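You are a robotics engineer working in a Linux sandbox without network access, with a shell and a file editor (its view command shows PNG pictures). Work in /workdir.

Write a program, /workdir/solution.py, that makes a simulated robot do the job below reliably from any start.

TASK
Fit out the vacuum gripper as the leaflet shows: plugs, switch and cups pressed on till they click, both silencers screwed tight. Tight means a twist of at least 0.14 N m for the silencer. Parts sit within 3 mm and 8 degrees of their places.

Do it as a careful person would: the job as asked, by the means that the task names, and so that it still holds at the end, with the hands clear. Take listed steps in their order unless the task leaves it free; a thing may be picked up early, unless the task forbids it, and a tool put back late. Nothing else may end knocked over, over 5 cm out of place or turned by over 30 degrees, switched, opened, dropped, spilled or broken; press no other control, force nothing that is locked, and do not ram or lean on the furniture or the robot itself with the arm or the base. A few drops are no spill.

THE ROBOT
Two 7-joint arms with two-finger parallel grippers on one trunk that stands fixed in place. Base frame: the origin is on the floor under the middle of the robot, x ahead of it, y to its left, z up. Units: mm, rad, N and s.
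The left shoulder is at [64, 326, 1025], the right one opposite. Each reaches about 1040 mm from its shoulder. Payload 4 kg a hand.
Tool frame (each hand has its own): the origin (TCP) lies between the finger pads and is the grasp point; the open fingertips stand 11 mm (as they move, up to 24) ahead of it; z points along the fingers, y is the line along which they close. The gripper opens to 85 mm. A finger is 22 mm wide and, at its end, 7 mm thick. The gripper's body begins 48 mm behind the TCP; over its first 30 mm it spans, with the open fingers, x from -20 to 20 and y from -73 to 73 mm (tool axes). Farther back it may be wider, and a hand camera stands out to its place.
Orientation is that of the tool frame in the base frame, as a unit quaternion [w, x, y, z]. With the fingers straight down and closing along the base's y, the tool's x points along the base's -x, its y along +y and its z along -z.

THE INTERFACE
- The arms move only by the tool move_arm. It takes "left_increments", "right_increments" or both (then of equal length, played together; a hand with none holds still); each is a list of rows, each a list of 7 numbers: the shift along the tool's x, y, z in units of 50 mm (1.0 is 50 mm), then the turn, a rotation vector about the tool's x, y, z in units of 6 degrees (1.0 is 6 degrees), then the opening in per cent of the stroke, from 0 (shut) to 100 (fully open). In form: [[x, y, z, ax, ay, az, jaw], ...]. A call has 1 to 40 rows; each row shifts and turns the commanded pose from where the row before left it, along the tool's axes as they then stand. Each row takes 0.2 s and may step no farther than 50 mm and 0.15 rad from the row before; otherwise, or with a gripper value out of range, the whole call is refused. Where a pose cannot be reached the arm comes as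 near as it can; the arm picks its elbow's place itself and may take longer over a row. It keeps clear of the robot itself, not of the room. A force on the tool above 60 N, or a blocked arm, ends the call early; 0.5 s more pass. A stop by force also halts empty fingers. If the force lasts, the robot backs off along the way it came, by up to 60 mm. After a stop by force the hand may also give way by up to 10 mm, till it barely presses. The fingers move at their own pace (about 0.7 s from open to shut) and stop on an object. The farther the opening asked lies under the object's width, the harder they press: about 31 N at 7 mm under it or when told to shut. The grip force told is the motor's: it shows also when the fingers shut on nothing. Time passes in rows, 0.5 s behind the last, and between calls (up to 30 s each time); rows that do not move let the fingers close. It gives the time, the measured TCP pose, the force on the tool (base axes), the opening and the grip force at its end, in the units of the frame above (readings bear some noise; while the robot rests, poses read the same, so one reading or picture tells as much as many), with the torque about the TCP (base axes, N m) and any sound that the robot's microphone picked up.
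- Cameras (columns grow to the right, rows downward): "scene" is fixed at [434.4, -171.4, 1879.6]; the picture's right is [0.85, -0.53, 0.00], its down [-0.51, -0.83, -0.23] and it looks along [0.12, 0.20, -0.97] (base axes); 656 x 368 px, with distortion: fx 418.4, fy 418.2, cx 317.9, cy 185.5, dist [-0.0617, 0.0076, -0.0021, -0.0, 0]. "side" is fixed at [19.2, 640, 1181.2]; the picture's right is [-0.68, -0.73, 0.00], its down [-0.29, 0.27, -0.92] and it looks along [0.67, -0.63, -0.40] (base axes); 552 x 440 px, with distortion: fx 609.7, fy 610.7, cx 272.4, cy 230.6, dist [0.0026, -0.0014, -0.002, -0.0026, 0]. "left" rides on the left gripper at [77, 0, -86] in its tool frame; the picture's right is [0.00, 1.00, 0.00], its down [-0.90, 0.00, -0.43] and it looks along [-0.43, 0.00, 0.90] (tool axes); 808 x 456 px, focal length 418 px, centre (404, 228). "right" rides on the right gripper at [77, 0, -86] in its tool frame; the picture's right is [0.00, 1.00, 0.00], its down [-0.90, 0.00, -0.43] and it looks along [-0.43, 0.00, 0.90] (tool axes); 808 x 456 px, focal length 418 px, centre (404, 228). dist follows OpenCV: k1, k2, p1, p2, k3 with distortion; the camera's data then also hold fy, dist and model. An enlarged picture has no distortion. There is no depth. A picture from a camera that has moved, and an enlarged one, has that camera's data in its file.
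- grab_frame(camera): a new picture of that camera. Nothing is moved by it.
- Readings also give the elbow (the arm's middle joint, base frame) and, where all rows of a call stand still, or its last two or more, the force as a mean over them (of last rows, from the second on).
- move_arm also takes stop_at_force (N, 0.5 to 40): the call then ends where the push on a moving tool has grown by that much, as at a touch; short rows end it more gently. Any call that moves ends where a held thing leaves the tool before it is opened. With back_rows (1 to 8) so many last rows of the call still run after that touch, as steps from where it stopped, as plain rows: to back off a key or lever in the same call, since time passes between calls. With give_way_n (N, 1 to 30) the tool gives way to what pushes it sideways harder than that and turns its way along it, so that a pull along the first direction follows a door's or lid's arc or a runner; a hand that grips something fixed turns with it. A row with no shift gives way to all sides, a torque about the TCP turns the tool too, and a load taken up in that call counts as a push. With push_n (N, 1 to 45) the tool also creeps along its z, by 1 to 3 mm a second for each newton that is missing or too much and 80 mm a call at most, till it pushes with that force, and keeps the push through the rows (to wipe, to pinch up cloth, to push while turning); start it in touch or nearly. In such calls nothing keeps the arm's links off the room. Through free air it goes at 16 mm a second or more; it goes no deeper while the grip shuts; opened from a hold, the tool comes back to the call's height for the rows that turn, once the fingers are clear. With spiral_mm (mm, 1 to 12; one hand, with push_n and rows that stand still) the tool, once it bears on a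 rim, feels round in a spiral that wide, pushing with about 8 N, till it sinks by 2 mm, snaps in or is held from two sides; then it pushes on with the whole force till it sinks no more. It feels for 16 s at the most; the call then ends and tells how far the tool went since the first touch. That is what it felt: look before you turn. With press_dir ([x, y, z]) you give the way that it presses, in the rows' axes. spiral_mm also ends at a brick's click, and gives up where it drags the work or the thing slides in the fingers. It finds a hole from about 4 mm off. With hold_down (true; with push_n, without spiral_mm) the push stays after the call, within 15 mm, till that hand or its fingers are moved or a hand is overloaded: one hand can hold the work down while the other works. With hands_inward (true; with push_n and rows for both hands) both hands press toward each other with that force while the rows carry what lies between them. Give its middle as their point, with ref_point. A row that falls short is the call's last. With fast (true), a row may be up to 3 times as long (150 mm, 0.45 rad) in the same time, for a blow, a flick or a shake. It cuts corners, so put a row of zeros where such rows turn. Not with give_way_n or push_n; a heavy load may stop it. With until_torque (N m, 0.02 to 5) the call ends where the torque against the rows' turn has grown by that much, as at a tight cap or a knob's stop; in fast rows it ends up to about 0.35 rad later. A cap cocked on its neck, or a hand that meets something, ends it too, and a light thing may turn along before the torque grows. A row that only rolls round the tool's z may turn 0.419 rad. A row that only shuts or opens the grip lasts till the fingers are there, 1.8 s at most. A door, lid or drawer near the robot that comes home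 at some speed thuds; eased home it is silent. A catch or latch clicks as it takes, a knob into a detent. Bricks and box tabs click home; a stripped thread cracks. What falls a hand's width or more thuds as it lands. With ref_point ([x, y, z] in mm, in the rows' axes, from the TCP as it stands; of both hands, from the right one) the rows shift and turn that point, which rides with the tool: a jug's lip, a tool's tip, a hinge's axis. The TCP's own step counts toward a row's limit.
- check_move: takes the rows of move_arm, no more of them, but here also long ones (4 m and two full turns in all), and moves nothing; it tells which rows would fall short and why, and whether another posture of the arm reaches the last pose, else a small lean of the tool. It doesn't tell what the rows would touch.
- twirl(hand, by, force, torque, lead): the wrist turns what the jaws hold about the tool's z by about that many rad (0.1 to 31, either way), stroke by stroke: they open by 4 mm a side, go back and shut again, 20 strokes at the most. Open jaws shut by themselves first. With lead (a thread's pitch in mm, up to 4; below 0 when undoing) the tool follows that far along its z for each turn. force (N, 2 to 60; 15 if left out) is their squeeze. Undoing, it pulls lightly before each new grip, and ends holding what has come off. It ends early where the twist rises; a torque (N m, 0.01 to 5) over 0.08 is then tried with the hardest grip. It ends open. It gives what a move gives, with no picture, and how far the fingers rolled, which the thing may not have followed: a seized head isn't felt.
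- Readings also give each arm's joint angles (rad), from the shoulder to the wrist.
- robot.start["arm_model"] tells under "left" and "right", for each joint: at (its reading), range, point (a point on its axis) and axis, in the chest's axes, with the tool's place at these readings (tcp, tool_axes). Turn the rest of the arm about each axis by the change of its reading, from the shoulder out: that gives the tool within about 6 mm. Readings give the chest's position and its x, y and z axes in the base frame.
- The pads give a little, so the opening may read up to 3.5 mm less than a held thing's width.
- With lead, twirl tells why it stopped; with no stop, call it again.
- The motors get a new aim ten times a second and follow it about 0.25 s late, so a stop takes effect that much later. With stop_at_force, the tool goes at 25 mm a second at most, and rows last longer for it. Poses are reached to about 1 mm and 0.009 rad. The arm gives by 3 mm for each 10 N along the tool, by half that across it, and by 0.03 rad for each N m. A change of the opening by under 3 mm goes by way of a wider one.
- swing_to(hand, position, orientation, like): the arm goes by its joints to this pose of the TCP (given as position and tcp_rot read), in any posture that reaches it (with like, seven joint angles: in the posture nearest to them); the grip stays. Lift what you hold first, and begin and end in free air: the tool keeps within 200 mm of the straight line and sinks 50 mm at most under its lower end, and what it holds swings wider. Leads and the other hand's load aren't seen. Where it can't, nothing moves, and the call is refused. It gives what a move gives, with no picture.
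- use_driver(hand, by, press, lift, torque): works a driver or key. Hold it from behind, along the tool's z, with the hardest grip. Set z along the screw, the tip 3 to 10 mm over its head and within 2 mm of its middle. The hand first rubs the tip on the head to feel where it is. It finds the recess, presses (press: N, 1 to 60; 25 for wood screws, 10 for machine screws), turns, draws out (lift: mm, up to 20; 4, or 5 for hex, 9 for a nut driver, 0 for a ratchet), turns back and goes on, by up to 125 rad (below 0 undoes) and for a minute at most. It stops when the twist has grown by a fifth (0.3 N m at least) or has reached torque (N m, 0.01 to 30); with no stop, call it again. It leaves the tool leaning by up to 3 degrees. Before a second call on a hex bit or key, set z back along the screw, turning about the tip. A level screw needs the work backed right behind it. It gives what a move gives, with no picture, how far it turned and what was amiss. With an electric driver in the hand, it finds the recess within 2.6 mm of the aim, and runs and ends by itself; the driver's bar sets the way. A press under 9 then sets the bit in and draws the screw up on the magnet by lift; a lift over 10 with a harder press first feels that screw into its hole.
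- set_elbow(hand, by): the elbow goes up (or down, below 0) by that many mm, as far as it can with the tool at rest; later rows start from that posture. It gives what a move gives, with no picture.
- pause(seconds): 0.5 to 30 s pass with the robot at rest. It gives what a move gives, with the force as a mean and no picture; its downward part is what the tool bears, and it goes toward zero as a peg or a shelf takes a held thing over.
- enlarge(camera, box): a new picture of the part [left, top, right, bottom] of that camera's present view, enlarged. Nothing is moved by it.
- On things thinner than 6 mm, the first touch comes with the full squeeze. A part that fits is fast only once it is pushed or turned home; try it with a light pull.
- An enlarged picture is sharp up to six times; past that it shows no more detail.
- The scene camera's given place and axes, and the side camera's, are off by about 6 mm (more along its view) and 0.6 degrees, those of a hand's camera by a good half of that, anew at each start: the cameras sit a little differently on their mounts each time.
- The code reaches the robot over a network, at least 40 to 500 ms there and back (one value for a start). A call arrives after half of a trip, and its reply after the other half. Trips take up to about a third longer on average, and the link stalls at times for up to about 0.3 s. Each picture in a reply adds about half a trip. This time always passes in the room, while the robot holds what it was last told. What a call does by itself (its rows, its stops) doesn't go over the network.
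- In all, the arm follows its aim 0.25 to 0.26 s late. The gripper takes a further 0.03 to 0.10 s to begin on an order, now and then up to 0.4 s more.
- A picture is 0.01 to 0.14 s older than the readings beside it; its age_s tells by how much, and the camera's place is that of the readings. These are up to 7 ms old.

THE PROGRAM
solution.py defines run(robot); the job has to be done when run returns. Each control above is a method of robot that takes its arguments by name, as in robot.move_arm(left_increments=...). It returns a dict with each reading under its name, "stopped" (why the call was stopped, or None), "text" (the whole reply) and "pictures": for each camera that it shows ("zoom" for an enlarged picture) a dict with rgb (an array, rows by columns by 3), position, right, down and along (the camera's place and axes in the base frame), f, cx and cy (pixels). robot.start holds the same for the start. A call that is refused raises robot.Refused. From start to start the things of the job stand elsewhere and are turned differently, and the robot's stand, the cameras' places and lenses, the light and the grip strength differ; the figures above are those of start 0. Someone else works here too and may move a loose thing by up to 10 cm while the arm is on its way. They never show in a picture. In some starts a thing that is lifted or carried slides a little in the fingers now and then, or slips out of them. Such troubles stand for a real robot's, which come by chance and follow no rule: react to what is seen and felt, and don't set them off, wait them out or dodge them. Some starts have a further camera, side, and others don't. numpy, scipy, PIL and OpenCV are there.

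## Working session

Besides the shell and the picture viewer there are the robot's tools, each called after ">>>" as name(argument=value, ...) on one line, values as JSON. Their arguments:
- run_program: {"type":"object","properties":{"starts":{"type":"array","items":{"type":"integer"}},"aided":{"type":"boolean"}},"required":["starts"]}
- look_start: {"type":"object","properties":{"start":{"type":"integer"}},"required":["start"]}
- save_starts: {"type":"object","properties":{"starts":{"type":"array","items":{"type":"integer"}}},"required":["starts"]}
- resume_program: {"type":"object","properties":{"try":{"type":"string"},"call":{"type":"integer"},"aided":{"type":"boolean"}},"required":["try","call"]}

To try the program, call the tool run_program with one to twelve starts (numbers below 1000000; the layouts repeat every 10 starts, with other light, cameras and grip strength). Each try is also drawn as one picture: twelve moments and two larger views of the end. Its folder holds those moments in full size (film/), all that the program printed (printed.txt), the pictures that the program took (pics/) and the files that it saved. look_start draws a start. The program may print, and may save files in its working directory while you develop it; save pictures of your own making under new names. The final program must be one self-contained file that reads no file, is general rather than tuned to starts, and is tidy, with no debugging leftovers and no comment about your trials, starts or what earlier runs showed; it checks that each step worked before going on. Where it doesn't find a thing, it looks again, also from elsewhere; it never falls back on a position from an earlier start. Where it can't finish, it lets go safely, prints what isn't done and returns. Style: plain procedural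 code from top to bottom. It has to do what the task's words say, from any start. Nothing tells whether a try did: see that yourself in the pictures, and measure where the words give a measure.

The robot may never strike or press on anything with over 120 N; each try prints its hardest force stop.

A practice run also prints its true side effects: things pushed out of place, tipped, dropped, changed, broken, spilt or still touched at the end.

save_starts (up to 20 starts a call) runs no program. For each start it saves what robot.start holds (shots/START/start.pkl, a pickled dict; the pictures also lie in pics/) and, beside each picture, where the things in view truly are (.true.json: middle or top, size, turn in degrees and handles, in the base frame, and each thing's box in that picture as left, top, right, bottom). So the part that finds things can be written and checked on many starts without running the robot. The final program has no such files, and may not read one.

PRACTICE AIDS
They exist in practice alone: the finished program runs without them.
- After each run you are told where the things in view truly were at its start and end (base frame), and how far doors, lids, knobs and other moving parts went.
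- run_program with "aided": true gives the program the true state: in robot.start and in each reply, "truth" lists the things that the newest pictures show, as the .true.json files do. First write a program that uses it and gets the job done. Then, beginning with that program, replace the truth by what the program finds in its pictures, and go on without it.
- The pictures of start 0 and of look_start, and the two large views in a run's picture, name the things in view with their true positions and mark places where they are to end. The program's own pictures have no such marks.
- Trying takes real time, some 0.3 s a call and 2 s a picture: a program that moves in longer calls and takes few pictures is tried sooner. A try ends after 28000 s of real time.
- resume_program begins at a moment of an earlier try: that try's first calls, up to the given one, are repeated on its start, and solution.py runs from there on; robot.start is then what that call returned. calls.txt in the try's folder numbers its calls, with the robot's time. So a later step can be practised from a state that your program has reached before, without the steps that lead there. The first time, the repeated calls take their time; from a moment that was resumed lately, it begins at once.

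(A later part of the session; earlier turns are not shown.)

```bash
cd /workdir && cat src/e_find.py src/f_things.py
```

```text
# ---------------------------------------------------------------- finding the body

def spot_body(view):
    """Rough place and turn of the body in a view given in the base frame, from its brass and black bosses."""
    scale = view["f"] / (view["c"][2] - PLATE_HEIGHT)
    logs = np.log(cv2.GaussianBlur(brightness(view), (0, 0), 4 * scale) + 8)
    yellow = (logs[..., 0] + logs[..., 1]) / 2 - logs[..., 2] - np.abs(logs[..., 0] - logs[..., 1] - 0.15) / 2
    light = logs.mean(2)
    relief = yellow - cv2.GaussianBlur(yellow, (0, 0), 15 * scale)
    size = 2 * int(10 * scale) + 1
    rows, columns = np.nonzero((relief == cv2.dilate(relief, np.ones((size, size)))) & (relief > 0.05))
    order = np.argsort(-relief[rows, columns])[:40]
    brass, black = (np.array([(x, y, 0.67 * h) for x, y, _, h, _, c in BOSSES if c == colour]) for colour in ("brass", "black"))
    bare = np.array([(x, y, 0) for x, y in ((-75, 20), (-72, -25), (-15, 20), (-5, -10), (25, -15), (24, -48),
                                            (60, 10), (60, 45), (-55, -50), (-15, 52))])
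    turns = np.array([rot_z(a) for a in np.radians(np.arange(0, 360, 2))])
    best = (0.0, None, None)
    for seed in on_plane(view, np.c_[columns[order], rows[order]], PLATE_HEIGHT + brass[0, 2]):
        for at in seed + square_grid(4, 4):
            on_brass, on_black, on_bare = (project(view, (points - brass[0]) @ turns.transpose(0, 2, 1) + at)
                                           for points in (brass, black, bare))
            bare_yellow, bare_light = look_up(yellow, on_bare, np.nan), look_up(light, on_bare, np.nan)
            yellower = np.minimum(look_up(yellow, on_brass, np.nan) - np.median(bare_yellow, 1)[:, None], 0.5)
            darker = np.minimum(np.median(bare_light, 1)[:, None] - look_up(light, on_black, np.nan), 0.8)
            score = np.nan_to_num(2 * yellower.min(1) + darker.mean(1) + darker.min(1) - 4 * bare_yellow.std(1) - bare_light.std(1))
            k = score.argmax()
            if score[k] > best[0]:
                best = (score[k], at - turns[k] @ brass[0], turns[k])
    return best


def set_frame(hand, origin, axes):
    STATE["frame"][hand] = (origin, axes)
    STATE["aim"][hand] = tool_pose(hand)


def body_guesses():
    """Rough frames of the body: from the scene camera, then from the hands as they turn round."""
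    yield spot_body(make_view(STATE["robot"].start["pictures"]["scene"]))
    yield spot_body(make_view(call("grab_frame", camera="scene")["pictures"]["scene"]))
    for bearing, hand in itertools.product((0, 0.6, -0.6, 1.2), HANDS):
        bearing *= 1 if hand == "left" else -1
        set_frame(hand, np.zeros(3), np.eye(3))
        if swing(hand, shoulder(hand) + rot_z(bearing) @ [560, 0, 140], tool_axes(bearing, 0.55)):
            view = take_view(hand)
            swing(hand, *rest_pose(hand))
            yield spot_body(view)


def aim_camera(hands, target, eye, heading=None):
    """Bring a hand camera near to eye, looking at target. Gives the hand, or None.

    heading is the wanted turn of the picture about the line of sight, from the arm's easiest.
    """
    solids, balls, options = obstacles(), hand_balls(85), []
    for hand in hands:
        outward = unit((target - shoulder_in_cell(hand)) * [1, 1, 0])
        for back, roll in itertools.product(range(-120, 281, 40), np.radians(np.arange(-120, 121, 15))):
            at = eye - back * outward
            along = unit(target - at)
            right = unit(np.cross(along, rot_z(roll) @ outward))
            R = np.stack([right, np.cross(along, right), along], 1) @ CAMERA_AXES.T
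            p = at - R @ CAMERA_AT
            cost = strain(hand, p, R) + abs(back) / 40 + (hand != STATE["busy"]) * 1.5
            cost += 3 * abs(right[1]) if heading is None else 2 * abs(roll - heading)
            options.append((cost, hand, p, R))
    tries = 0
    for cost, hand, p, R in sorted(options, key=lambda option: option[0]):
        if np.isinf(cost) or tries == 3:
            break
        if clearance(hand, p, R, balls, solids) > 25:
            tries += 1
            if travel(hand, p, R):
                return hand
    return None


def fit_frame(hand, views, reaches):
    """Fit the body's frame, and how the camera sits on this hand, to that hand's views. True if they agree."""
    origin, axes = STATE["frame"][hand]

    def frame(x):
        return np.r_[origin[:2] + x[:2], PLATE_HEIGHT + x[2]], axes @ rot_z(x[3] / 1000)

    def arrange(x):
        for view in views:
            place_camera(view, frame(x), x[4:])
        return np.zeros(3), np.eye(3)

    x = np.r_[0, 0, origin[2] - PLATE_HEIGHT, 0, STATE["mount"][hand]]
    x, met = fit_edges(MODELS["body"]["shape"], views, arrange, [5, 5, 0.7, 20, 3, 3, 3, 5, 5, 5], reaches, x)
    if met > 0.5:
        STATE["mount"][hand] = x[4:]
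        set_frame(hand, *frame(x))
    for view in views:
        place_camera(view, STATE["frame"][hand], STATE["mount"][hand])
    return met > 0.5


def calibrate(hand):
    """Look at the body from several sides, and fit this hand's frame to it. Gives the views."""
    views = []
    for heading, eye in ((0, (0, -30, 270)), (0.8, (150, -60, 230)), (-0.8, (-150, -60, 230)), (-1.5, (0, -90, 200))):
        if not aim_camera([hand], np.zeros(3), np.array(eye, float), heading):
            continue
        views.append(take_view(hand))
        if len(views) == 1:
            (origin, axes), shifts = STATE["frame"][hand], square_grid(30, 1.5)
            trials = [(edge_scores(views[0], MODELS["body"]["shape"], np.zeros(3), R, shifts)[0], R) for R in map(rot_z, np.radians(np.arange(-6, 7)))]
            score, R = max(trials, key=lambda trial: trial[0].max())
            set_frame(hand, origin + axes @ shifts[score.argmax()], axes @ R)
        if not fit_frame(hand, views, (6, 4, 3, 2) if len(views) == 1 else (14, 10, 7, 5, 3, 2, 2)):
            return []
    return views if len(views) > 1 else []


def find_body():
    """Settle the cell frame for each hand that can work there. Gives the views taken."""
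    for score, origin, axes in body_guesses():
        if score < 1.2:
            continue
        views, STATE["hands"] = [], []
        for hand in HANDS:
            set_frame(hand, origin, axes)
        for hand in sorted(HANDS, key=lambda hand: np.linalg.norm(shoulder_in_cell(hand))):
            if STATE["hands"]:
                if np.linalg.norm(shoulder_in_cell(hand)) > 940:
                    break
                set_frame(hand, *STATE["frame"][STATE["hands"][0]])
            taken = calibrate(hand) or calibrate(hand)
            if not taken:
                break
            views += taken
            STATE["hands"].append(hand)
        if views:
            return views
        if STATE["busy"]:
            park(STATE["busy"])
    return []


# ---------------------------------------------------------------- finding the loose things

def new_thing(kind, p, R, score=1.0):
    return dict(kind=kind, p=p, R=R, score=score, mounted=False)


def middle_of(thing):
    return thing["p"] + thing["R"] @ MODELS[thing["kind"]]["middle"]


def loose_parts():
    return [thing for thing in STATE["things"] if thing["kind"] in PARTS and not thing["mounted"]]


def hiding_solids():
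    """What may hide a loose part: the higher furniture, the body with what is on it, the nests and the leaflet."""
    furniture = [block(*limits) for limits in FURNITURE if TABLE < limits[5] < 300]
    return furniture + MODELS["body"]["solids"] + solids_of([t for t in STATE["things"] if t["kind"] not in PARTS or t["mounted"]])


def ground(points):
    """The height of what lies under these points: the table, a nest or the body."""
    z = np.full(points.shape[:-1], TABLE)
    for nest in STATE["things"]:
        if nest["kind"] in NESTS:
            z[(np.abs((points - nest["p"]) @ nest["R"])[..., :2] < [57, 54.5]).all(-1)] = NEST_TOP
    z[(np.abs(points[..., :2]) < [124, 74]).all(-1)] = 0
    return z


def resting_ways(kind):
    """The ways in which a part can rest, upright first."""
    if kind == "switch":
        return [np.eye(3), rot_x(np.pi / 2), rot_x(-np.pi / 2), rot_y(np.pi / 2), rot_y(-np.pi / 2), rot_x(np.pi)]
    lying = rot_y(1.32 if kind == "cup" else np.pi / 2)
    return [np.eye(3), lying] + ([rot_x(np.pi)] if kind in ("plug", "silencer", "cup") else [])


def resting_place(kind, R, middle, level):
    """Where the foot of a part is, if it rests at that level with its middle over that point."""
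    model = MODELS[kind]
    return np.r_[(middle - R @ model["middle"])[:2], level - (model["points"] @ R[2]).min()]


def headings(kind, R, step=15):
    round_from_above = kind != "switch" and abs(R[2, 2]) > 0.9
    return [R] if round_from_above else [rot_z(a) @ R for a in np.radians(np.arange(0, 360, step))]


def backed(score, sight):
    """A score, lowered where less than two full views back it."""
    return score * np.sqrt(np.minimum(sight / 2, 1))


def merit(thing):
    """How well a find is borne out. Shiny pins show poorly, most parts stand upright, and a closer look may have failed there."""
    standing = thing["R"][2, 2] > 0.9
    failures = sum(other["kind"] == thing["kind"] and np.linalg.norm(middle_of(other) - middle_of(thing)) < 8 for other in STATE["missed"])
    return backed(thing["score"], thing["sight"]) + standing * (0.15 if thing["kind"] == "pin" else 0.06) - 0.08 * failures


def refined(thing, views, reaches=(4, 3, 2, 2), slack=3.0):
    """The thing with its pose fitted to the views."""
    kind, middle = thing["kind"], middle_of(thing)
    tilt = 0.02 if kind != "switch" and abs(thing["R"][2, 2]) < 0.9 else 1e-4

    def arrange(x):
        R = rot(x[3:]) @ thing["R"]
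        return middle + x[:3] - R @ MODELS[kind]["middle"], R

    turn = 0.1 if len(headings(kind, thing["R"])) > 1 or kind not in PARTS else 1e-4
    p, R = arrange(fit_edges(MODELS[kind]["shape"], views, arrange, [slack, slack, 0.01, tilt, tilt, turn], reaches)[0])
    score, sight = scores(kind, views, p, R)
    return dict(thing, p=p, R=R, score=score[0], sight=sight[0])


def stays(thing, views):
    """Whether nothing in these views speaks against a thing's known place."""
    score, sight = scores(thing["kind"], views, thing["p"], thing["R"], square_grid(4, 1))
    return sight.mean() < (0.7 if thing["kind"] in PARTS else 0.3) or score.max() > 0.35 * thing["score"]


def find_stand(kind, views, around, half, turns):
    """The leaflet or a nest, somewhere round its usual place on the table."""
    shifts, trials = square_grid(half, 4), []
    rough = [shrunk(view, 3) for view in best_views(views, np.array([*around, TABLE]), 4, shifts + [*around, TABLE])]
    for R in map(rot_z, np.radians(turns)):
        score, sight = scores(kind, rough, np.array([*around, TABLE]), R, shifts)
        score *= np.sqrt(sight)
        trials.append((score.max(), shifts[score.argmax()] + [*around, TABLE], R))
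    best = sorted(trials, key=lambda trial: -trial[0])[:3]
    found = [refined(refined(new_thing(kind, p, R), rough, (3, 2, 2), 10), views) for _, p, R in best]
    return max(found, key=lambda thing: thing["score"])


def table_grid(step):
    x0, x1, y0, y1 = TABLE_AREA
    x, y = np.meshgrid(np.arange(x0, x1, step), np.arange(y0, y1, step))
    return np.dstack([x, y, np.zeros_like(x)]).astype(float)


def peaks(values, least, size):
    """Rows and columns of the highest local peaks."""
    found = np.argwhere((values >= cv2.dilate(values, np.ones((size, size)))) & (values > least))
    return found[np.argsort(-values[tuple(found.T)])][:16]


def agreement(views, fields, points):
    """The mean of the fields at these points, over the views that show them."""
    total, sight = np.zeros(points.shape[:-1]), np.zeros(points.shape[:-1])
    for view, field in zip(views, fields):
        pixels = project(view, points)
        seen = look_up(view["cover"], pixels, 999.0) < points[..., 2] + 1
        total += seen * unpacked(look_up(field, pixels))
        sight += seen
    return total / np.maximum(sight, 1)


def colour_seeds(kind, way, views):
    """Places where the views agree on the part's main colour, if it rests this way."""
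    model, colour, grid = MODELS[kind], PARTS[kind]["colour"], table_grid(2.5)
    heights = [(part["points"] @ way[2]).mean() for part in model["shape"] if part["colour"] == colour]
    grid[..., 2] = ground(grid) + heights[-1] - (model["points"] @ way[2]).min()
    agree = agreement(views, [colour_field(view, colour) for view in views], grid)
    return [grid[r, c] for r, c in peaks(cv2.GaussianBlur(agree, (0, 0), np.ptp(model["points"][:, 0]) / 9), 0.28, 9)]


def edge_seeds(kind, way, views):
    """Places where the views show the outline of a colourless part, if it rests this way."""
    grid, rough = table_grid(2.5), [shrunk(view, 1.5) for view in views]
    grid[..., 2] = ground(grid)
    core = grid + UP * (0.8 * np.ptp(MODELS[kind]["points"] @ way[2]))
    busy = agreement(rough, (packed(cv2.GaussianBlur(np.linalg.norm(unpacked(edge_field(view)), axis=2), (0, 0), 2.5)) for view in rough), core)
    best, solids = np.zeros(grid.shape[:2]), obstacles(*(thing for thing in STATE["things"] if thing["kind"] in NESTS))
    for r, c in itertools.product(*(range(0, size, 32) for size in best.shape)):
        cells = np.argwhere(busy[r:r + 32, c:c + 32] > 0.33) + [r, c]
        cells = tuple(cells[distances(grid[tuple(cells.T)] + 6 * UP, solids).min(0) > 3.5].T)
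        if len(cells[0]):
            tile = grid[cells]
            at, near = tile.mean(0), best_views(rough, tile.mean(0), 4, tile)
            for R in headings(kind, way, 20):
                if R[1, 2] > -1e-6:
                    score, sight = scores(kind, near, resting_place(kind, R, at, at[2]), R, tile - at)
                    best[cells] = np.maximum(best[cells], backed(score, sight))
    return [grid[r, c] for r, c in peaks(best, 0.25, 9)]


def best_views(views, at, count, points=None):
    """The nearest views that show something of these points."""
    points = at + square_grid(10, 10) + 12 * UP if points is None else points + 12 * UP
    return sorted((view for view in views if in_sight(view, points).mean() > 0.12), key=lambda view: np.linalg.norm(view["c"] - at))[:count]


def part_near(kind, way, views, at, half):
    """The best pose for a part that rests this way near a point."""
    views, trials = best_views(views, at, 5), []
    rough, shifts = [shrunk(view, max(1, view["f"] / np.linalg.norm(view["c"] - at) / 0.7)) for view in views[:3]], square_grid(half, 2)
    for R, level in itertools.product(headings(kind, way), np.unique(ground(at + square_grid(8, 8)))):
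        p = resting_place(kind, R, at, level)
        score = scores(kind, rough, p, R, shifts)[0] * (ground(at + shifts) == level)
        trials.append(new_thing(kind, p + shifts[score.argmax()], R, score.max()))
    trials.sort(key=lambda thing: -thing["score"])
    close = [thing for thing in trials[:4] if thing["score"] > trials[0]["score"] - 0.12]
    return max((refined(thing, views) for thing in close), key=lambda thing: thing["score"])


def clashes(thing):
    """Whether a part would claim room that is taken. It may stand in a nest's collar."""
    core = MODELS[thing["kind"]]["middle"] * np.linspace(0.3, 1.7, 5)[:, None]
    taken = [solid for solid in obstacles() if np.linalg.norm(solid[0] - thing["p"] - 6 * UP) > 2.5]
    return gap(np.c_[core @ thing["R"].T + thing["p"], np.full(5, 2.5)], taken) < 0


def missing(kind):
    return sum(step[0] == kind for step in STEPS) - sum(thing["kind"] == kind for thing in STATE["things"])


def find_parts(views):
    """Add the loose parts that these views show to the known things: clear upright ones first, then the rest."""
    views, found = [behind(view, hiding_solids()) for view in views], []

    def search(kinds, upright):
        clear = [behind(view, solids_of(loose_parts())) for view in views]
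        for kind in filter(missing, kinds):
            for way in resting_ways(kind)[:1] if upright else resting_ways(kind)[1:]:
                seeds = (edge_seeds if kind == "pin" else colour_seeds)(kind, way, clear)
                found.extend(part_near(kind, way, clear, seed, 8 if upright else 12) for seed in seeds)

    def accept(least):
        for thing in sorted(found, key=lambda thing: -merit(thing)):
            if merit(thing) > least and missing(thing["kind"]) and not clashes(thing):
                STATE["things"].append(thing)

    for kinds in (("cup", "plug", "cartridge", "switch"), ("silencer", "sleeve"), ("pin",)):
        for upright in (True, False):
            search(kinds, upright)
            accept(SURE)
    accept(0.33)
    return found


def find_things(views):
    """Forget where the loose things were, and find them in these views."""
    known = {thing["kind"]: thing for thing in STATE["things"]}
    STATE["things"] = [thing for thing in STATE["things"] if thing["mounted"]]
    clear = [behind(view, hiding_solids()) for view in views]
    for kind, (around, half, turns) in STANDS.items():
        thing = known.get(kind)
        if not (thing and thing["score"] > 0.55 and stays(thing, clear)):
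            thing = find_stand(kind, clear, around, half, turns)
        if thing["score"] > 0.3:
            STATE["things"].append(thing)
    return find_parts(views)


def survey(views, refit=False):
    """Look over the whole table and find the loose things; from further places if some are missing or doubtful."""
    views = list(views)
    for places in VIEWPOINTS:
        for eye, target in places:
            hand = aim_camera(STATE["hands"], np.array([*target, TABLE]), np.array(eye, float))
            if hand:
                views.append(take_view(hand))
        for hand in STATE["hands"] if refit else ():
            fit_frame(hand, [view for view in views if view["hand"] == hand], (4, 3, 2, 2))
        find_things(views)
        if not any(map(missing, PARTS)) and all(merit(thing) > SURE for thing in loose_parts()):
            break
```

```bash
cd /workdir && cat src/g_plan.py src/z_run.py src/dev_tail.py build.sh
```

```text
# ---------------------------------------------------------------- planning grips

def grips(kind, crosswise=False):
    """Ways to hold a part, best first; crosswise ones only serve to turn it. hold is the part's pose in the tool frame."""
    low, high = PARTS[kind]["grip"]
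    leans = (90, -90, 70, -70, 110, -110, 135, -135) if crosswise else (0, 10, -10, 20, -20, 30, -30, -34, 38, -38, 45, -45, 52)
    found = []
    for quarter, lean in itertools.product(range(4 if kind == "switch" else 1), leans):
        width = 42 if quarter % 2 else PARTS[kind]["width"]
        R, tip = tool_axes(quarter * np.pi / 2, np.radians(lean)).T, fingertip(width)
        for aside, depth in itertools.product((0, -4, 4, -8, 8), (2, 4, 6, 9, 12, 15)):
            p = np.array([aside, 0, tip - depth]) - (high - 9) * R[:, 2]
            axis = p + np.outer(np.arange(low, high, 0.5), R[:, 2])
            contact = ((np.abs(axis[:, 0]) < 11) & (axis[:, 2] < tip)).sum() / 2
            if contact >= 8.5 and (kind != "cup" or depth >= 6):
                cost = abs(abs(lean) - 90) / 20 + 0.2 * max(0, 9 - depth) if crosswise else abs(lean) / (20 if lean > 0 else 14)
                cost += 0.15 * max(0, 21 - contact) + 0.012 * aside ** 2 + 0.3 * (quarter % 2)
                found.append(dict(cost=cost, family=(quarter, lean), hold=(p, R), width=width))
    return sorted(found, key=lambda grip: grip["cost"])


def tool_for(p, R, hold):
    """The tool's pose that puts a part, held so, at this pose."""
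    axes = R @ hold[1].T
    return p - axes @ hold[0], axes


def easiest_turns(hand, kind, p, R, hold):
    """The part's poses that look alike, with what they cost the arm, easiest first."""
    alike = [R] if kind == "switch" else [R @ rot_z(a) for a in np.radians(np.arange(0, 360, 15))]
    options = [(strain(hand, *tool_for(p, axes, hold)) + 10 * max(0, 0.65 + (axes @ hold[1][2])[2]), axes)
               for axes in alike if abs((axes @ hold[1][1])[2]) < 0.15 and (axes @ hold[1][2])[2] < -0.5]
    return sorted((option for option in options if np.isfinite(option[0])), key=lambda option: option[0])


def ways_out(hand, p, R, balls):
    """Ways from a pose up to cruising height, each a cost and a list of poses: straight up, slanting, or round the shoulder."""
    rise = max(CRUISE - moved_balls(balls, p, R)[:, 2].min(), 15)
    yield 0, [(p + rise * UP, R)]
    if -0.99 < R[2, 2] < -0.5 and p[2] < 0:
        for direction in (unit(UP - R[:, 2]), -R[:, 2]):
            yield 0.3, [(p + rise * direction / direction[2], R)]
        for via, aside in itertools.product((p - 50 * R[:, 2], p - 20 * R[:, 2]), (0, 0.25, -0.25)):
            raised = (rise + p[2] - via[2]) / np.linalg.norm((via - shoulder_in_cell(hand))[:2])
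            yield 0.6, [(via, R), arm_places(hand, joints(hand, via, R) + [aside, -raised, 0, 0, 0, 0])[1:]]


def room_along(hand, way, balls, load, solids):
    """The hand's least room on a way through these poses; 0 where it is too tight, for the hand or its load."""
    least, near = 99.0, solids[distances(way[0][0][None], solids)[:, 0] < 170]
    for (p, R), (end, end_axes), spare in zip(way, way[1:], (-1.5, 5)):
        if np.isinf(strain(hand, end, end_axes)):
            return 0.0
        for share in np.linspace(0, 1, 9) ** 1.6:
            at, axes = p + share * (end - p), rot(share * rotvec(end_axes @ R.T)) @ R
            least = min(least, clearance(hand, at, axes, balls, solids))
            if least < LEAST_ROOM or np.abs(end - p)[:2].max() > 1 and gap(moved_balls(load, at, axes), near) < spare:
                return 0.0
    return least


def best_access(hand, kind, p, turns, grip, solids, bound=np.inf):
    """The cheapest way for the hand to be at a part's place with this grip, and to get there and away."""
    best, load = None, load_balls(kind, grip["hold"])
    shut, opened = hand_balls(grip["width"]), {play: hand_balls(grip["width"] + play) for play in (12, 6)}
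    for effort, axes in turns:
        if effort >= bound:
            break
        at, R = tool_for(p, axes, grip["hold"])
        room_shut = min(clearance(hand, at, R, shut, solids), 5)
        if room_shut < LEAST_ROOM or effort + 0.5 * (5 - room_shut) >= bound:
            continue
        for play, balls in opened.items():
            if clearance(hand, at, R, balls, solids) < LEAST_ROOM:
                continue
            for cost, way in ways_out(hand, at, R, np.vstack([balls, load])):
                cost += effort + (play < 12) * 0.8
                if cost + 0.5 * (5 - room_shut) < bound:
                    room = room_along(hand, [(at, R)] + way, balls, load, solids)
                    cost += 0.5 * (5 - min(room, room_shut))
                    if room and cost < bound:
                        bound, best = cost, dict(cost=cost, p=at, R=R, way=way, opening=grip["width"] + play, part_axes=axes)
    return best


def plan_transfer(thing, goals, bound=np.inf, crosswise=False, ignored=()):
    """The cheapest hand and grip that take a part from where it is to one of the goals (place and axes)."""
    kind, solids, best, turns = thing["kind"], obstacles(thing, *ignored), None, {}
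    for grip, hand in itertools.product(grips(kind, crosswise), STATE["hands"]):
        key = (hand, grip["family"])
        if key not in turns:
            turns[key] = [easiest_turns(hand, kind, p, R, grip["hold"]) for p, R in [(thing["p"], thing["R"])] + goals]
        here, *there = turns[key]
        if not here or not any(there):
            continue
        cost = grip["cost"] + 0.7 * (hand != STATE["busy"])
        easiest = min(options[0][0] for options in there if options)
        pick = best_access(hand, kind, thing["p"], here, grip, solids, bound - cost - easiest - 0.1)
        for goal, options in zip(goals, there) if pick else ():
            place = best_access(hand, kind, goal[0], options, grip, solids, bound - cost - pick["cost"] - 0.1)
            if place:
                bound = cost + pick["cost"] + place["cost"]
                best = dict(cost=bound, thing=thing, hand=hand, grip=grip, pick=pick, goal=goal)
    return best


def free_spots(thing, distance, count):
    """Roomy places on the table, about that far from the shoulders, where a part can be set down; each with the arm's bearing."""
    points = np.array([(x, y, TABLE + 12) for x in range(-320, 421, 20) for y in range(-160, 141, 20)], float)
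    room = distances(points, obstacles(thing)[1:]).min(0)
    shoulders = [shoulder_in_cell(hand) for hand in STATE["hands"]]
    away = np.max([np.linalg.norm((points - at)[:, :2], axis=1) for at in shoulders], 0)
    cost = np.abs(away - distance) / 8 - np.minimum(room, 75) + np.abs(points[:, 0]) / 15
    cost += 99 * (np.linalg.norm((points - thing["p"])[:, :2], axis=1) < 90) + 99 * (room < 30)
    spots = []
    for point in points[np.argsort(cost)]:
        if len(spots) < count and all(np.linalg.norm(point - spot) > 80 for spot, _ in spots):
            outward = point - min(shoulders, key=lambda at: np.linalg.norm(at - point))
            spots.append((point, np.arctan2(outward[1], outward[0])))
    return spots


def upright_goals(thing):
    """Poses in which a part stands free on the table."""
    kind = thing["kind"]
    turns = np.radians(np.arange(0, 360, 45 if kind == "switch" else 360))
    return [(resting_place(kind, R, spot, TABLE), R) for spot, bearing in free_spots(thing, 560, 3) for R in map(rot_z, bearing + turns)]


def lying_goals(thing):
    """Poses in which a part lies on the table with its top toward the arm, so that a slanting grip can stand it up."""
    kind, onward = thing["kind"], upright_goals(thing)
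    ways = [way for way in resting_ways(kind) if abs(way[2, 2]) < 0.9]
    for (spot, bearing), turn, way in itertools.product(free_spots(thing, 620, 10), (0, 0.6, -0.6), ways):
        R = rot_z(bearing + turn + np.pi - np.arctan2(way[1, 2], way[0, 2])) @ way
        p = resting_place(kind, R, spot, TABLE)
        if plan_transfer(dict(thing, p=p, R=R), onward, 9, ignored=[thing]):
            yield p, R


def plan_staging(thing, ignored=()):
    """A plan to stand a part up in a free place, or else to lay it down so that it can be stood up."""
    plan = plan_transfer(thing, upright_goals(thing), ignored=ignored)
    if not plan and thing["R"][2, 2] < 0.9:
        for goal in itertools.islice(lying_goals(thing), 6):
            plan = plan_transfer(thing, [goal], crosswise=True, ignored=ignored)
            if plan:
                break
    return plan


def plan_step(kind, seat):
    """What to do next to get a part of this kind to its seat: take it there, restage it, or clear a neighbour away."""
    candidates = sorted((thing for thing in loose_parts() if thing["kind"] == kind), key=lambda thing: np.linalg.norm(thing["p"] - seat))
    best = None
    for thing in candidates:
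        best = plan_transfer(thing, [(seat, np.eye(3))], best["cost"] - 1 if best else 13) or best
    if best:
        return dict(best, to_seat=True)
    for plan in filter(None, map(plan_staging, candidates)):
        return dict(plan, to_seat=False)
    for thing in candidates:
        others = sorted((other for other in loose_parts() if other is not thing), key=lambda other: np.linalg.norm(other["p"] - thing["p"]))
        near = [other for other in others if np.linalg.norm(other["p"] - thing["p"]) < 120]
        if near and plan_staging(thing, near):
            for plan in filter(None, map(plan_staging, near)):
                return dict(plan, to_seat=False)
    return None


def plan_strokes(thing):
    """The hand, grip and range of turns (from the first, clockwise) for screwing a silencer down."""
    solids, best, step = obstacles(thing), None, np.radians(10)
    for grip, hand in itertools.product(grips("silencer"), STATE["hands"]):
        if abs((grip["hold"][0] + 35 * grip["hold"][1][:, 2])[0]) > 1 or best and grip["cost"] > best["cost"]:
            continue
        balls = np.vstack([hand_balls(grip["width"]), hand_balls(grip["width"] + 10)])
        poses = [tool_for(thing["p"] - 2 * UP, rot_z(-k * step), grip["hold"]) for k in range(36)]
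        efforts = np.array([strain(hand, p, R) + (0 if clearance(hand, p, R, balls, solids) > 3 else np.inf) for p, R in poses])
        for first, count in itertools.product(range(36), range(5, 23, 2)):
            cost = grip["cost"] + 0.5 * efforts.take(range(first - 1, first + count + 2), mode="wrap").max() + 25 / count
            cost += 0.7 * (hand != STATE["busy"])
            if cost < (best["cost"] if best else np.inf):
                way = next(ways_out(hand, *poses[first], balls))[1]
                if room_along(hand, [poses[first]] + way, balls, balls[:0], solids):
                    best = dict(cost=cost, hand=hand, grip=grip, first=-first * step, sweep=count * step, way=way)
    return best


# ---------------------------------------------------------------- the job

def prepare(robot):
    STATE.update(robot=robot, readings=dict(robot.start), sounds=[], things=[], doubts=[], missed=[], busy=None, held=None, hands=[],
                 stale=False, fresh=True, aim={}, frame={}, jaw=dict.fromkeys(HANDS, 85.0), mount=dict.fromkeys(HANDS, np.zeros(6)))
    for hand in HANDS:
        set_frame(hand, np.zeros(3), np.eye(3))
        p, R = tool_pose(hand)
        move(hand, p + UP * max(0, 1120 - p[2]))
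    for hand in HANDS + HANDS:
        if np.linalg.norm(tool_pose(hand)[0] - rest_pose(hand)[0]) > 10:
            swing(hand, *rest_pose(hand))


def work(steps):
    """Take the steps in order, striking each off when it is done."""
    while steps:
        kind, seat, mouth = steps[0]
        thing = fit_part(kind, np.array(seat, float), mouth - seat[2])
        if not thing or kind == "silencer" and not screw_tight(thing):
            return
        steps.pop(0)


def run(robot):
    prepare(robot)
    views, steps = find_body(), list(STEPS)
    if views:
        survey(views, refit=True)
        work(steps)
    if STATE["busy"]:
        park(STATE["busy"])
    print("Not done: " + ", ".join(step[0] for step in steps) if steps else "Done.")


# ================= DEV ONLY =================
import pickle, time, traceback
np.set_printoptions(precision=2, suppress=True, linewidth=200)
DEVLOG = []
TRACE = []
def tr(*a):
    TRACE.append(' '.join(str(x) for x in a).replace('np.float64', ''))
def note(*a):
    tr('>>', *a)
def short(R): return 'y%.0f l%.0f' % (np.degrees(np.arctan2(R[0, 1], -R[1, 1])), np.degrees(np.arcsin(np.clip(R[2, 0], -1, 1))))
_call = call
CAP = [2900]
class Capped(BaseException): pass
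def call(control, **kw):
    if STATE['readings']['t'] - STATE['robot'].start['t'] + 0.3 * STATE.get('n', 0) * (STATE['robot'].start['t'] == 0) > CAP[0]: raise Capped('time cap')
    try:
        r = _call(control, **kw)
    except Exception as e:
        tr('  !!', control, 'refused', str(e)[:300]); raise
    STATE['n'] = STATE.get('n', 0) + 1
    if control in ('move_arm', 'swing_to', 'twirl', 'set_elbow'):
        h = kw.get('hand') or ('left' if 'left_increments' in kw else 'right')
        p, R = tool_pose(h); A = STATE['frame'][h][1]
        o = {k: v for k, v in kw.items() if 'increments' not in k and k not in ('hand', 'position', 'orientation', 'like', 'press_dir')}
        e = {k: (v[:110] if isinstance(v, str) else v) for k, v in r.items() if v is not None and not k.startswith(('left_', 'right_', 'chest', 'text', 'pictures', 'truth', 'stopped in', 'stops so')) and 'allow' not in k and k != 't'}
        if 'stopped' in e: e['stopped'] = e['stopped'].replace('stopped in ', '').replace('the force on the tool changed by as much as was asked', 'TOUCH').split('; the comm')[0]
        extra = ' dq %s' % np.round(np.array(r[h + '_joint angles']) - kw['like'], 2) if control == 'swing_to' else ' F %s T %s' % (np.round(A.T @ r[h + '_ft_force'], 1), np.round(A.T @ r[h + '_wrist_torque'], 2))
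        tr('  #%d t%.1f %s %s' % (STATE['n'], r['t'], control[:2], h[0]), np.round(p, 1), short(R), 'op', r[h + '_opening'], 'g%.0f' % r[h + '_finger_force'], extra, o or '', e or '')
    elif r.get('heard'): tr('  heard', r['heard'])
    return r
_make_view = make_view
def make_view(picture, hand=None):
    v = _make_view(picture, hand)
    v['id'] = len(DEVLOG)
    tr('  view', v['id'], 'call', STATE.get('n'))
    DEVLOG.append(dict(picture={**picture, 'rgb': cv2.imencode('.jpg', picture['rgb'], [cv2.IMWRITE_JPEG_QUALITY, 97, cv2.IMWRITE_JPEG_SAMPLING_FACTOR, cv2.IMWRITE_JPEG_SAMPLING_FACTOR_444])[1]}, hand=hand, n=STATE.get('n'), frame=dict(STATE['frame']), mount=dict(STATE['mount']),
                       readings={k: x for k, x in STATE['readings'].items() if k.startswith(('left_', 'right_')) or k in ('t', 'truth')},
                       things=[dict(t) for t in STATE['things']], held=STATE['held'] and dict(STATE['held']), busy=STATE['busy'], hands=list(STATE['hands'])))
    return v
def true_near(kind, p, hand):
    o, A = STATE['frame'][hand]; best = None
    for t in STATE['readings'].get('truth') or []:
        if kind in t['name'] and 'centre' in t:
            c = A.T @ (np.array(t['centre']) - o)
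            if best is None or np.linalg.norm(c - p) < np.linalg.norm(best[0] - p): best = (c, t.get('tilt'))
    return '' if best is None else 'TRUE-EST %s tilt %s' % (np.round(best[0] - p, 1), best[1])
def wrap(name, after):
    f = globals()[name]
    def g(*a, **k):
        before = STATE.get('held') and dict(STATE['held'])
        r = f(*a, **k)
        try: after(r, before, *a, **k)
        except Exception: tr(traceback.format_exc())
        return r
    globals()[name] = g
_fit_edges = fit_edges
def fit_edges(shape, views, arrange, spread, reaches, x=None):
    x, met = _fit_edges(shape, views, arrange, spread, reaches, x)
    STATE['met'] = met
    if len(spread) == 10: tr('  calib', len(views), x, 'met %.2f' % met)
    return x, met
_refined = refined
def refined(*a, **k):
    STATE['last'] = _refined(*a, **k); return STATE['last']
_scores = scores
def scores(*a, **k):
    STATE['lastscores'] = _scores(*a, **k); return STATE['lastscores']
wrap('spot_body', lambda r, b, v: tr('  spot', r[0], r[1]))
wrap('find_things', lambda r, b, v: note('things', len(v), 'views; missing', {k: missing(k) for k in PARTS if missing(k)}, ' '.join('%s%s%s:%.2f' % (t['kind'][:3], t['p'][:2].round().astype(int), '' if t['R'][2, 2] > .9 else 'L', merit(t)) for t in STATE['things'] if not t['mounted'])))
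wrap('plan_step', lambda r, b, kind, seat: note('PLAN call', STATE['n'], kind, seat, r and (r['thing']['kind'], r['thing']['p'].round(), r['hand'], r['grip']['family'], r['grip']['hold'][0].round(1), 'c%.1f' % r['cost'], 'seat' if r['to_seat'] else 'STAGE %s' % r['goal'][0].round())))
wrap('found_again', lambda r, b, v, t, c: note('found', r, t['kind'], t['p'].round(1), 'score %.2f sight %.2f' % (STATE['last']['score'], STATE['last']['sight']), true_near(t['kind'], middle_of(t), v['hand'])))
wrap('neighbours_stay', lambda r, b, v, t: r or note('NEIGHBOUR MOVED', STATE['lastscores'][0].max(), STATE['lastscores'][1].mean()))
def _mh(r, b, hand, v, **k):
    t = STATE['held']; p, R = held_pose(hand, t['hold']); p0, R0 = held_pose(hand, b['hold'])
    note('hold score %.2f' % _scores(t['kind'], [v], p, R)[0][0], k or '', 'before', true_near(t['kind'], p0 + R0 @ MODELS[t['kind']]['middle'], hand), 'd', (t['hold'][0] - b['hold'][0]).round(1), 'turn', np.degrees(rotvec(t['hold'][1] @ b['hold'][1].T)).round(1), true_near(t['kind'], p + R @ MODELS[t['kind']]['middle'], hand))
wrap('measure_hold', _mh)
wrap('body_shift', lambda r, b, *a: note('shift', r[:2], 'met %.2f' % STATE['met']))
wrap('press_home', lambda r, b, hand, p, R, depth: note('home', r[0], 'depth', depth, 'off', (tool_pose(hand)[0] - p).round(1), STATE['sounds']))
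wrap('height_in_seat', lambda r, b, hand, kind, seat, d: note('rise', r, 'score %.2f' % STATE['lastscores'][0].max(), true_near(kind, seat + MODELS[kind]['middle'], hand)))
wrap('twist', lambda r, b, *a: tr('     twist %.3f' % r))
wrap('plan_strokes', lambda r, b, t: note('STROKES call', STATE['n'], r and (r['hand'], r['grip']['family'], r['grip']['hold'][0].round(1), r['sweep'])))
wrap('screw_tight', lambda r, b, t: note('SCREWED', r, t['p']))
wrap('forget', lambda r, b, t: note('FORGET', t['kind']))
wrap('pick', lambda r, b, p: r or note('PICK FAILED'))
wrap('travel', lambda r, b, *a: r or note('TRAVEL FAILED'))
def snapshot():
    STATE['snaps'].append((STATE['n'], pickle.dumps({k: v for k, v in STATE.items() if k not in ('robot', 'snaps', 'doubts', 'readings', 'last', 'lastscores')})))
_fit_part = fit_part
def fit_part(*a):
    snapshot(); return _fit_part(*a)
_screw = screw_tight
def screw_tight(*a):
    snapshot(); return _screw(*a)
_run = run
def run(robot):
    t0 = time.process_time()
    STATE['snaps'] = []
    try:
        _run(robot)
    except (Exception, Capped):
        print(traceback.format_exc()[-1500:]); tr(traceback.format_exc())
    finally:
        print('cpu %.0f calls %d views %d t %.0f' % (time.process_time() - t0, STATE.get('n', 0), len(DEVLOG), STATE['readings']['t']), {k: sum(k in x for x in TRACE) for k in ('PLAN call', 'STAGE', 'FORGET', 'FAILED', 'NEIGHBOUR', '>> things', 'spiral_mm', 'home False') if any(k in x for x in TRACE)})
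        open('trace.txt', 'w').write('\n'.join(TRACE) + '\n')
        pickle.dump(dict(log=DEVLOG, frame=STATE['frame'], mount=STATE['mount'], snaps=STATE['snaps']), open('log.pkl', 'wb'))
#!/bin/bash
cd /workdir
if [ "$1" = final ]; then cat src/[a-z]_*.py > solution.py; else cat src/[a-z]_*.py src/dev_tail.py $1 > solution.py; fi
cat src/[a-z]_*.py > w/sol.py
python3 -m pyflakes w/sol.py 2>/dev/null; python3 -c "import ast;ast.parse(open('solution.py').read())"
```

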